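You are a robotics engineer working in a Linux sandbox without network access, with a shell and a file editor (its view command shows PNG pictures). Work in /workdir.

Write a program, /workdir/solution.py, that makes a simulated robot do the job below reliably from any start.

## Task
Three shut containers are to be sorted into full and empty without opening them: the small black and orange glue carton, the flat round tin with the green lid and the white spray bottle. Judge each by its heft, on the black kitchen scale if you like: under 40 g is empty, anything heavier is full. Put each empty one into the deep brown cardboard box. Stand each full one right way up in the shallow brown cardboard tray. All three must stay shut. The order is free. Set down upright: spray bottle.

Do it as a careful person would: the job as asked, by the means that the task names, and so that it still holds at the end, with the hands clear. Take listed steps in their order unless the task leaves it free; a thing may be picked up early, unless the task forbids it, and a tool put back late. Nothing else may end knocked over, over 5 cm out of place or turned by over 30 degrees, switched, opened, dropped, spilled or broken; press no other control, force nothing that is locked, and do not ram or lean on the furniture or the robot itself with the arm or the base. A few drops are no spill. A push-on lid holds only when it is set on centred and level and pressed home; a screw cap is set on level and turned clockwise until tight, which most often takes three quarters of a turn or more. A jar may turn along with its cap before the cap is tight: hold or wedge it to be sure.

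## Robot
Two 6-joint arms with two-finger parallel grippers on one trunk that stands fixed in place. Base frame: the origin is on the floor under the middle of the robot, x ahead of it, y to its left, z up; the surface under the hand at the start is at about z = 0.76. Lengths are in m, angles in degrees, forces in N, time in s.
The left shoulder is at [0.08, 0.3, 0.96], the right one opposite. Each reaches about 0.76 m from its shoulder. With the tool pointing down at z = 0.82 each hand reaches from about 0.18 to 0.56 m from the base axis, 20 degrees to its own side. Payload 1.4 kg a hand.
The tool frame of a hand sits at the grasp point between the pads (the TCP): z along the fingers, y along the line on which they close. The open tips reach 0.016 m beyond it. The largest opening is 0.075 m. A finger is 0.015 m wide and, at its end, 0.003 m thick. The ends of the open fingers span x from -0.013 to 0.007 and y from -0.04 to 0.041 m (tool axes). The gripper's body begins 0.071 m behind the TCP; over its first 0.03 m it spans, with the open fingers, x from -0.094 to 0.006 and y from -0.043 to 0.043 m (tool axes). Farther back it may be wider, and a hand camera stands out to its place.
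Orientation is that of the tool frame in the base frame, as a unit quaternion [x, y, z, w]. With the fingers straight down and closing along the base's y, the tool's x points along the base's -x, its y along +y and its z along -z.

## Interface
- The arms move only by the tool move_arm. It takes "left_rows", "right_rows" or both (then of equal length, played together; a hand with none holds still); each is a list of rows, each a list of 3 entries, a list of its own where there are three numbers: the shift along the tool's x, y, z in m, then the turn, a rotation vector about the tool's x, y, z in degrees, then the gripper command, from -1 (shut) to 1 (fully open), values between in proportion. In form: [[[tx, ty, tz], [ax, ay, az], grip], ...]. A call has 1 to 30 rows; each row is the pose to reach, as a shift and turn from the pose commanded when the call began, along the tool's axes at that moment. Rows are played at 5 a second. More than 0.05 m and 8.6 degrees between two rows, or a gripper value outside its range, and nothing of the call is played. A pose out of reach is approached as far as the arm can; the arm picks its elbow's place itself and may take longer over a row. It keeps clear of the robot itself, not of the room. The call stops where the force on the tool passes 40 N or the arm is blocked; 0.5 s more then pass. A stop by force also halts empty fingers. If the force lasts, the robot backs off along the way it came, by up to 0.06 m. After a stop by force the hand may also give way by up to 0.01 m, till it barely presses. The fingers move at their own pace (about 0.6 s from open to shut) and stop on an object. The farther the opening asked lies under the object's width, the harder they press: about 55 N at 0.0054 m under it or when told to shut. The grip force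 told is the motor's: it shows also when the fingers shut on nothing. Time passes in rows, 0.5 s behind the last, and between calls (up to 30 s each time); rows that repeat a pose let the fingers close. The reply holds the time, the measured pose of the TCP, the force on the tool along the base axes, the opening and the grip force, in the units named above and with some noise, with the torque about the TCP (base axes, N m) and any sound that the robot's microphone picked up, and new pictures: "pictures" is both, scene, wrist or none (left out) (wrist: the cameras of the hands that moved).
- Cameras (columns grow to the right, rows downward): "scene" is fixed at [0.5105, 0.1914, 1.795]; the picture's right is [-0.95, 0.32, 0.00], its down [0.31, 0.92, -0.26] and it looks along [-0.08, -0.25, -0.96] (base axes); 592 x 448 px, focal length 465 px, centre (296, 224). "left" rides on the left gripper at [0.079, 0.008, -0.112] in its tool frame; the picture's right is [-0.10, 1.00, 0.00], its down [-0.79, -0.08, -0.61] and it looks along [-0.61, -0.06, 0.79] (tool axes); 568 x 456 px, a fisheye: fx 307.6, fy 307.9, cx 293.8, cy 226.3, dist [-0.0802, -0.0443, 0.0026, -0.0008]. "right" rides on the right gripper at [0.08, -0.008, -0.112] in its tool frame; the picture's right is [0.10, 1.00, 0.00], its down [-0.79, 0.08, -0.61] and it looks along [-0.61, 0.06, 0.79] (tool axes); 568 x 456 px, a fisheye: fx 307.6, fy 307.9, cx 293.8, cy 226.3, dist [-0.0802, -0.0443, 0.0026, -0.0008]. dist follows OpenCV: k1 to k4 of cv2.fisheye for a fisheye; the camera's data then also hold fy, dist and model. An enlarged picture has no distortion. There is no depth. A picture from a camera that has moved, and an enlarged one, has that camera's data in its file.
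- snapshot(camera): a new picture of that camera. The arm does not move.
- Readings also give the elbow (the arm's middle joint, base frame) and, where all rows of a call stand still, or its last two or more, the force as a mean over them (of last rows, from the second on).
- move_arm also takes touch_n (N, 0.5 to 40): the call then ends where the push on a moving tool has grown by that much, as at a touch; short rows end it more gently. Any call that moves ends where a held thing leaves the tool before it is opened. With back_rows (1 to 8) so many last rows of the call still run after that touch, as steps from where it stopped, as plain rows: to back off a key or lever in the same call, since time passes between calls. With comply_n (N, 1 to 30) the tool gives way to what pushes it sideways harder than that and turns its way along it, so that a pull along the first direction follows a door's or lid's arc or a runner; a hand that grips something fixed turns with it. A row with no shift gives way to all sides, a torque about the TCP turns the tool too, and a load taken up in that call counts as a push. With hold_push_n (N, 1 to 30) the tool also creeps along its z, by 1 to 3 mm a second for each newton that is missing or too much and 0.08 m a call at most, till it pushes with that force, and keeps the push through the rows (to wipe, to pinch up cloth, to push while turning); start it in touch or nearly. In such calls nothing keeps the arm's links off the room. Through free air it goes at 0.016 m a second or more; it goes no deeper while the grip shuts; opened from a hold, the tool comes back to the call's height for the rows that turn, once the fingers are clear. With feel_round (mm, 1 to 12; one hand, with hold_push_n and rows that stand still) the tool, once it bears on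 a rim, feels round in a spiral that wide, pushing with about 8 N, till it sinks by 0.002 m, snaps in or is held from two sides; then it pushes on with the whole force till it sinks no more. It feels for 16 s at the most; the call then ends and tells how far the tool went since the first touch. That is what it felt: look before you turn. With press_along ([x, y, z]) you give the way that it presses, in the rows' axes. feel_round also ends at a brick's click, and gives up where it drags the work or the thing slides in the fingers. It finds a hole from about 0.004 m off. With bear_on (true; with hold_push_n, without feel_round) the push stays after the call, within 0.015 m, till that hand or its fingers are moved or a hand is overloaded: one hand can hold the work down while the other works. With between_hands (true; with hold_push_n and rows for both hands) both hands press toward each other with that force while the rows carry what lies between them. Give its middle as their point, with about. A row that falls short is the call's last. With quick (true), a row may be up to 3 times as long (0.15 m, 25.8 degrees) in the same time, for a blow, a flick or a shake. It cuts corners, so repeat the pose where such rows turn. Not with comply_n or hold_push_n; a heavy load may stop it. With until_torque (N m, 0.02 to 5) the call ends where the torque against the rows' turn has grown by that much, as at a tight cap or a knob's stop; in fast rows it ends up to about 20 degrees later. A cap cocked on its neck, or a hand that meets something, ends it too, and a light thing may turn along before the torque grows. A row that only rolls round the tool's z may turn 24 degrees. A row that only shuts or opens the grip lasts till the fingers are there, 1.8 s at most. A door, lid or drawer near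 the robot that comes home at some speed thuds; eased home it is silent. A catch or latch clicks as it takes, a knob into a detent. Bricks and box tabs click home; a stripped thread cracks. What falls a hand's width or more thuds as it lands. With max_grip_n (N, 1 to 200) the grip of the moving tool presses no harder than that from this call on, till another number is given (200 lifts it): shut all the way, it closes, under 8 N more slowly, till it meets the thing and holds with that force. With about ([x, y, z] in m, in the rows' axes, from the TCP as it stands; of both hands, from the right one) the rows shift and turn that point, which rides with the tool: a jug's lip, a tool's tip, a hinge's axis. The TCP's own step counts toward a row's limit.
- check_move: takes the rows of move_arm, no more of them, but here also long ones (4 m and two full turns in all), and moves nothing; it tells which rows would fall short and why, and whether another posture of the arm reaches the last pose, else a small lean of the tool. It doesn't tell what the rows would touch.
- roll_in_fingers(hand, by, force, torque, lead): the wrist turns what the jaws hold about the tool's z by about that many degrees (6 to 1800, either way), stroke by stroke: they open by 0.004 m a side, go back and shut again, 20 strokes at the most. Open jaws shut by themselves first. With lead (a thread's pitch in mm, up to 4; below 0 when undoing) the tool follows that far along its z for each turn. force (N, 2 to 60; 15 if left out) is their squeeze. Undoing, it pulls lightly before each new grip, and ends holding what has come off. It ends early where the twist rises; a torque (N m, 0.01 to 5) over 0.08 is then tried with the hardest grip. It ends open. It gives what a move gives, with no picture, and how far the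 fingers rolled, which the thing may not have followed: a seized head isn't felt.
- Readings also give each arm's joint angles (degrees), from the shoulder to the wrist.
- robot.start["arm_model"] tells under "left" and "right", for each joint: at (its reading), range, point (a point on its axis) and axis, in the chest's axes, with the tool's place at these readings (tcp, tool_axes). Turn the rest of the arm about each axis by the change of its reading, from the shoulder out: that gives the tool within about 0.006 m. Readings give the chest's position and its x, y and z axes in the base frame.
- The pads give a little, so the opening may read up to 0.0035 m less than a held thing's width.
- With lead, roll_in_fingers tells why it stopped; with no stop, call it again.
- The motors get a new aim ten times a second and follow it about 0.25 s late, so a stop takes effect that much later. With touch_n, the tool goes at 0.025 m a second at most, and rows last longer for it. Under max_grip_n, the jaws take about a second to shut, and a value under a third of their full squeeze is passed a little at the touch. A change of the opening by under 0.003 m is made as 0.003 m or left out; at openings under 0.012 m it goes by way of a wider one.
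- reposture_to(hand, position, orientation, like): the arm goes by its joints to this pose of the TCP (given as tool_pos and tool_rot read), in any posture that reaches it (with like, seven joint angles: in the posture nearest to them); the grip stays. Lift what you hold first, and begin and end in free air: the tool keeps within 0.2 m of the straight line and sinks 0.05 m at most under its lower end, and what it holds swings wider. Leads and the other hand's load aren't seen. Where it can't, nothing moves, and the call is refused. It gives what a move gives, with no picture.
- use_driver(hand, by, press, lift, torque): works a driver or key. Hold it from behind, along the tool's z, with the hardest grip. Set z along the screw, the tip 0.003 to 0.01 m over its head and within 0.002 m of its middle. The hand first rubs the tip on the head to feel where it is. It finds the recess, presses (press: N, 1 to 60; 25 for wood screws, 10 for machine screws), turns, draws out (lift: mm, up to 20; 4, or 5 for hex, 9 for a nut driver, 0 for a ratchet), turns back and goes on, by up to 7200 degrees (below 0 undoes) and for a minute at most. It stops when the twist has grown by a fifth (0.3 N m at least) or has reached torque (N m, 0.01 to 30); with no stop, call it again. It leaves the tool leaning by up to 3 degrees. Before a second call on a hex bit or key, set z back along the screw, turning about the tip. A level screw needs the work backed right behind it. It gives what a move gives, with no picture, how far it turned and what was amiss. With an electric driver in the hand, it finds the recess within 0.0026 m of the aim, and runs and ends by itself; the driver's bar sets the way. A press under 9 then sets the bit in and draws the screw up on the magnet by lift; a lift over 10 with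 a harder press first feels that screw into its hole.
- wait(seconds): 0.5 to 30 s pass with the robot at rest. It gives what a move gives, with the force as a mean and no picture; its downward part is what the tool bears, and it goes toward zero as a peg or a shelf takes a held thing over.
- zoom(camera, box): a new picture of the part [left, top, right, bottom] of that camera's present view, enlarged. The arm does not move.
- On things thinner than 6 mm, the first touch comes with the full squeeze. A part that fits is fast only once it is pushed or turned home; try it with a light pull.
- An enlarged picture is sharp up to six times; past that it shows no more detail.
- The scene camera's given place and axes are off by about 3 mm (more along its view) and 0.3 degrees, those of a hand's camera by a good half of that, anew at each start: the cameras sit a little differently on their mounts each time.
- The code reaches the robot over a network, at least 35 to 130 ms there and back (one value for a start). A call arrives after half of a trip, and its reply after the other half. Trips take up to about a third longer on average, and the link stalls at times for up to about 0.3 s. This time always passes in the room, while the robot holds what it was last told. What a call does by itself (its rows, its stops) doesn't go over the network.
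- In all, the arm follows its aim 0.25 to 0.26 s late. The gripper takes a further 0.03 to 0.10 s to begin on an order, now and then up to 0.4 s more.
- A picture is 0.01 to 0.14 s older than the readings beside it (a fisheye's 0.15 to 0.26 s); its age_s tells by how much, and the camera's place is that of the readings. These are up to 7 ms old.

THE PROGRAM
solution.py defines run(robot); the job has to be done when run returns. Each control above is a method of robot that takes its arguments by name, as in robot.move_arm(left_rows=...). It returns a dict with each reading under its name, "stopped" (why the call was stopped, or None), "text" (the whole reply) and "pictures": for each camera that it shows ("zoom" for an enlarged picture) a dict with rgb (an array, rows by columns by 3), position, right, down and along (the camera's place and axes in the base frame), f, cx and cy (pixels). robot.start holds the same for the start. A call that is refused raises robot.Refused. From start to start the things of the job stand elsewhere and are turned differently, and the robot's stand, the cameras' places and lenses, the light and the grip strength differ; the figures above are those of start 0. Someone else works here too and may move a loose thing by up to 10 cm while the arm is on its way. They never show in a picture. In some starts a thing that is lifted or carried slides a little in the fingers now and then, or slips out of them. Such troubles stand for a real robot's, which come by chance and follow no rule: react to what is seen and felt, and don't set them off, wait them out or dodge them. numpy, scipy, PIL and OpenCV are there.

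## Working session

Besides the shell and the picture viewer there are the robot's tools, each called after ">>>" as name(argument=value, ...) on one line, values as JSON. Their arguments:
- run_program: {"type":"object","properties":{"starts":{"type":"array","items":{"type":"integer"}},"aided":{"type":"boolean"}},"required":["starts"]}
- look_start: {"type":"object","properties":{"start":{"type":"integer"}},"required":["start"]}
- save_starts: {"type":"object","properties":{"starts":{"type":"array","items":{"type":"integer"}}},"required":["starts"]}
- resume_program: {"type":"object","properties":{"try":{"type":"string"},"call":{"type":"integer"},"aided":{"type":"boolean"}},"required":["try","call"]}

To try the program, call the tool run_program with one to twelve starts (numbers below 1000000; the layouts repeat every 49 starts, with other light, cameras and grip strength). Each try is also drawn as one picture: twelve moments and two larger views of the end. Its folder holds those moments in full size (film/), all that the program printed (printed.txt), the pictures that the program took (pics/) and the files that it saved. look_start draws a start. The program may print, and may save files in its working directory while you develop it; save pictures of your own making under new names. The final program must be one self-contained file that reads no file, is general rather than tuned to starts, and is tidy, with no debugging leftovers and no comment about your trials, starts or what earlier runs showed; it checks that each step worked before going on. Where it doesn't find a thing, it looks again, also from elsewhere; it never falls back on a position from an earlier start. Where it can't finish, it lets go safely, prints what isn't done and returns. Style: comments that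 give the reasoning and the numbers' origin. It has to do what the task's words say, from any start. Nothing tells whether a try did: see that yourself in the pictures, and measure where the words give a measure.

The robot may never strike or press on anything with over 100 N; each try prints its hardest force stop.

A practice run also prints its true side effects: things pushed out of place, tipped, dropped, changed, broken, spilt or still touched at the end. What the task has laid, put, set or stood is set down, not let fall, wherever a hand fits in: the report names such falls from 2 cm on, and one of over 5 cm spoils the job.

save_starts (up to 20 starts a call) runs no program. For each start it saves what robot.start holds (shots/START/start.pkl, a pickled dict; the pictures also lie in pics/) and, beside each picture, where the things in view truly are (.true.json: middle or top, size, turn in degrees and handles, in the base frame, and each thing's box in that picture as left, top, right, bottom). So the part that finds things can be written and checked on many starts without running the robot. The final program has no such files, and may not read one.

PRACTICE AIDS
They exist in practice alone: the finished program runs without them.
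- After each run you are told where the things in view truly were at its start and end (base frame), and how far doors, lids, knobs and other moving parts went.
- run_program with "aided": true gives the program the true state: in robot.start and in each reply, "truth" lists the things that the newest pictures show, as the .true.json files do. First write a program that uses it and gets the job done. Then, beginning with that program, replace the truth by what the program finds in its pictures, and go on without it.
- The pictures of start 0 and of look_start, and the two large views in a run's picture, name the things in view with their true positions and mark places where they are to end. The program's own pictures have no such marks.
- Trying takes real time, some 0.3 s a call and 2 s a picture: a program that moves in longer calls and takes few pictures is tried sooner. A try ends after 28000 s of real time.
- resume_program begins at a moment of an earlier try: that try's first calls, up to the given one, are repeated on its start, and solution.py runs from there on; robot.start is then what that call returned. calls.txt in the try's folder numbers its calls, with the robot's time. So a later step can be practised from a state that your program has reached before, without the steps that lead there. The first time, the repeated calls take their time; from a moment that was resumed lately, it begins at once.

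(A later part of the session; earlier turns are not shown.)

View /tmp/m3.png

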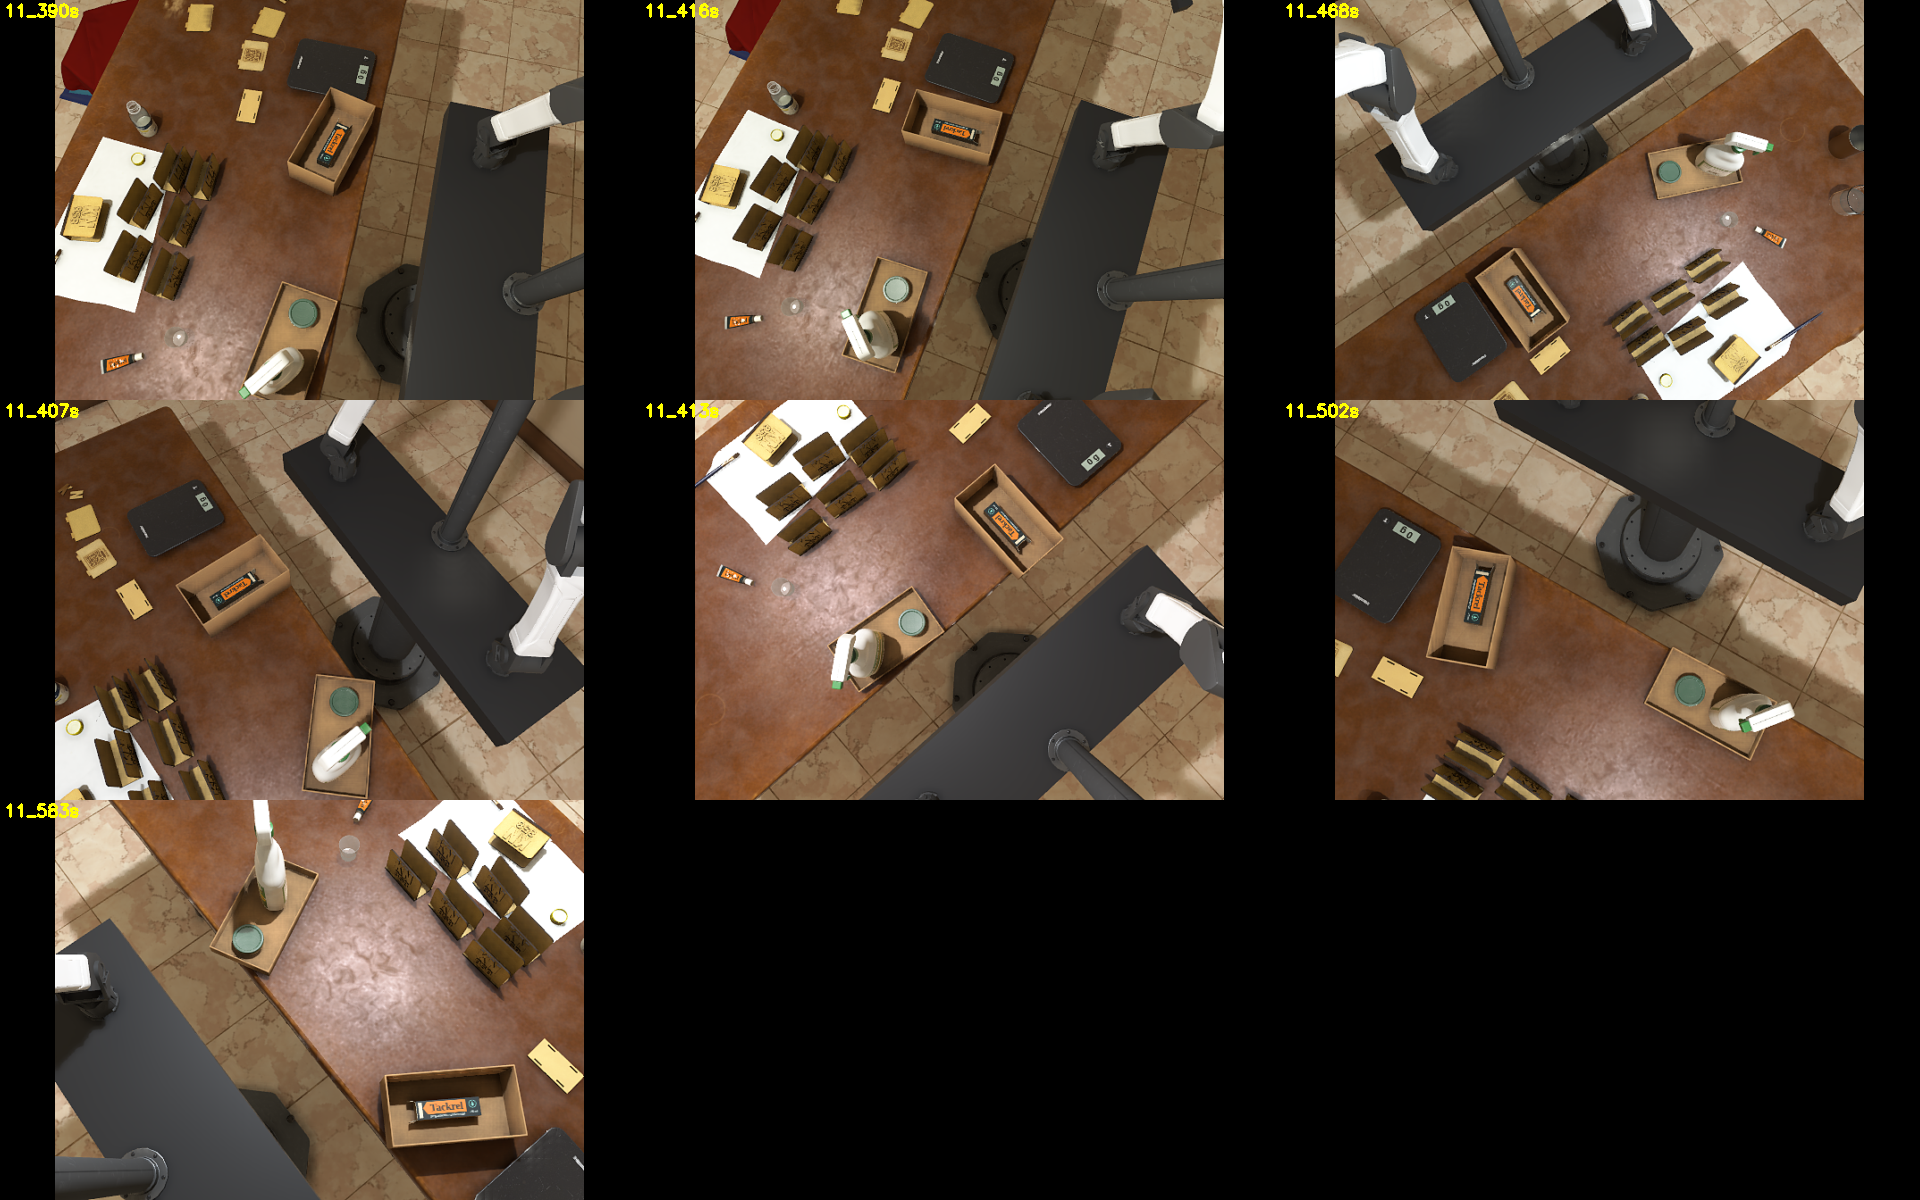

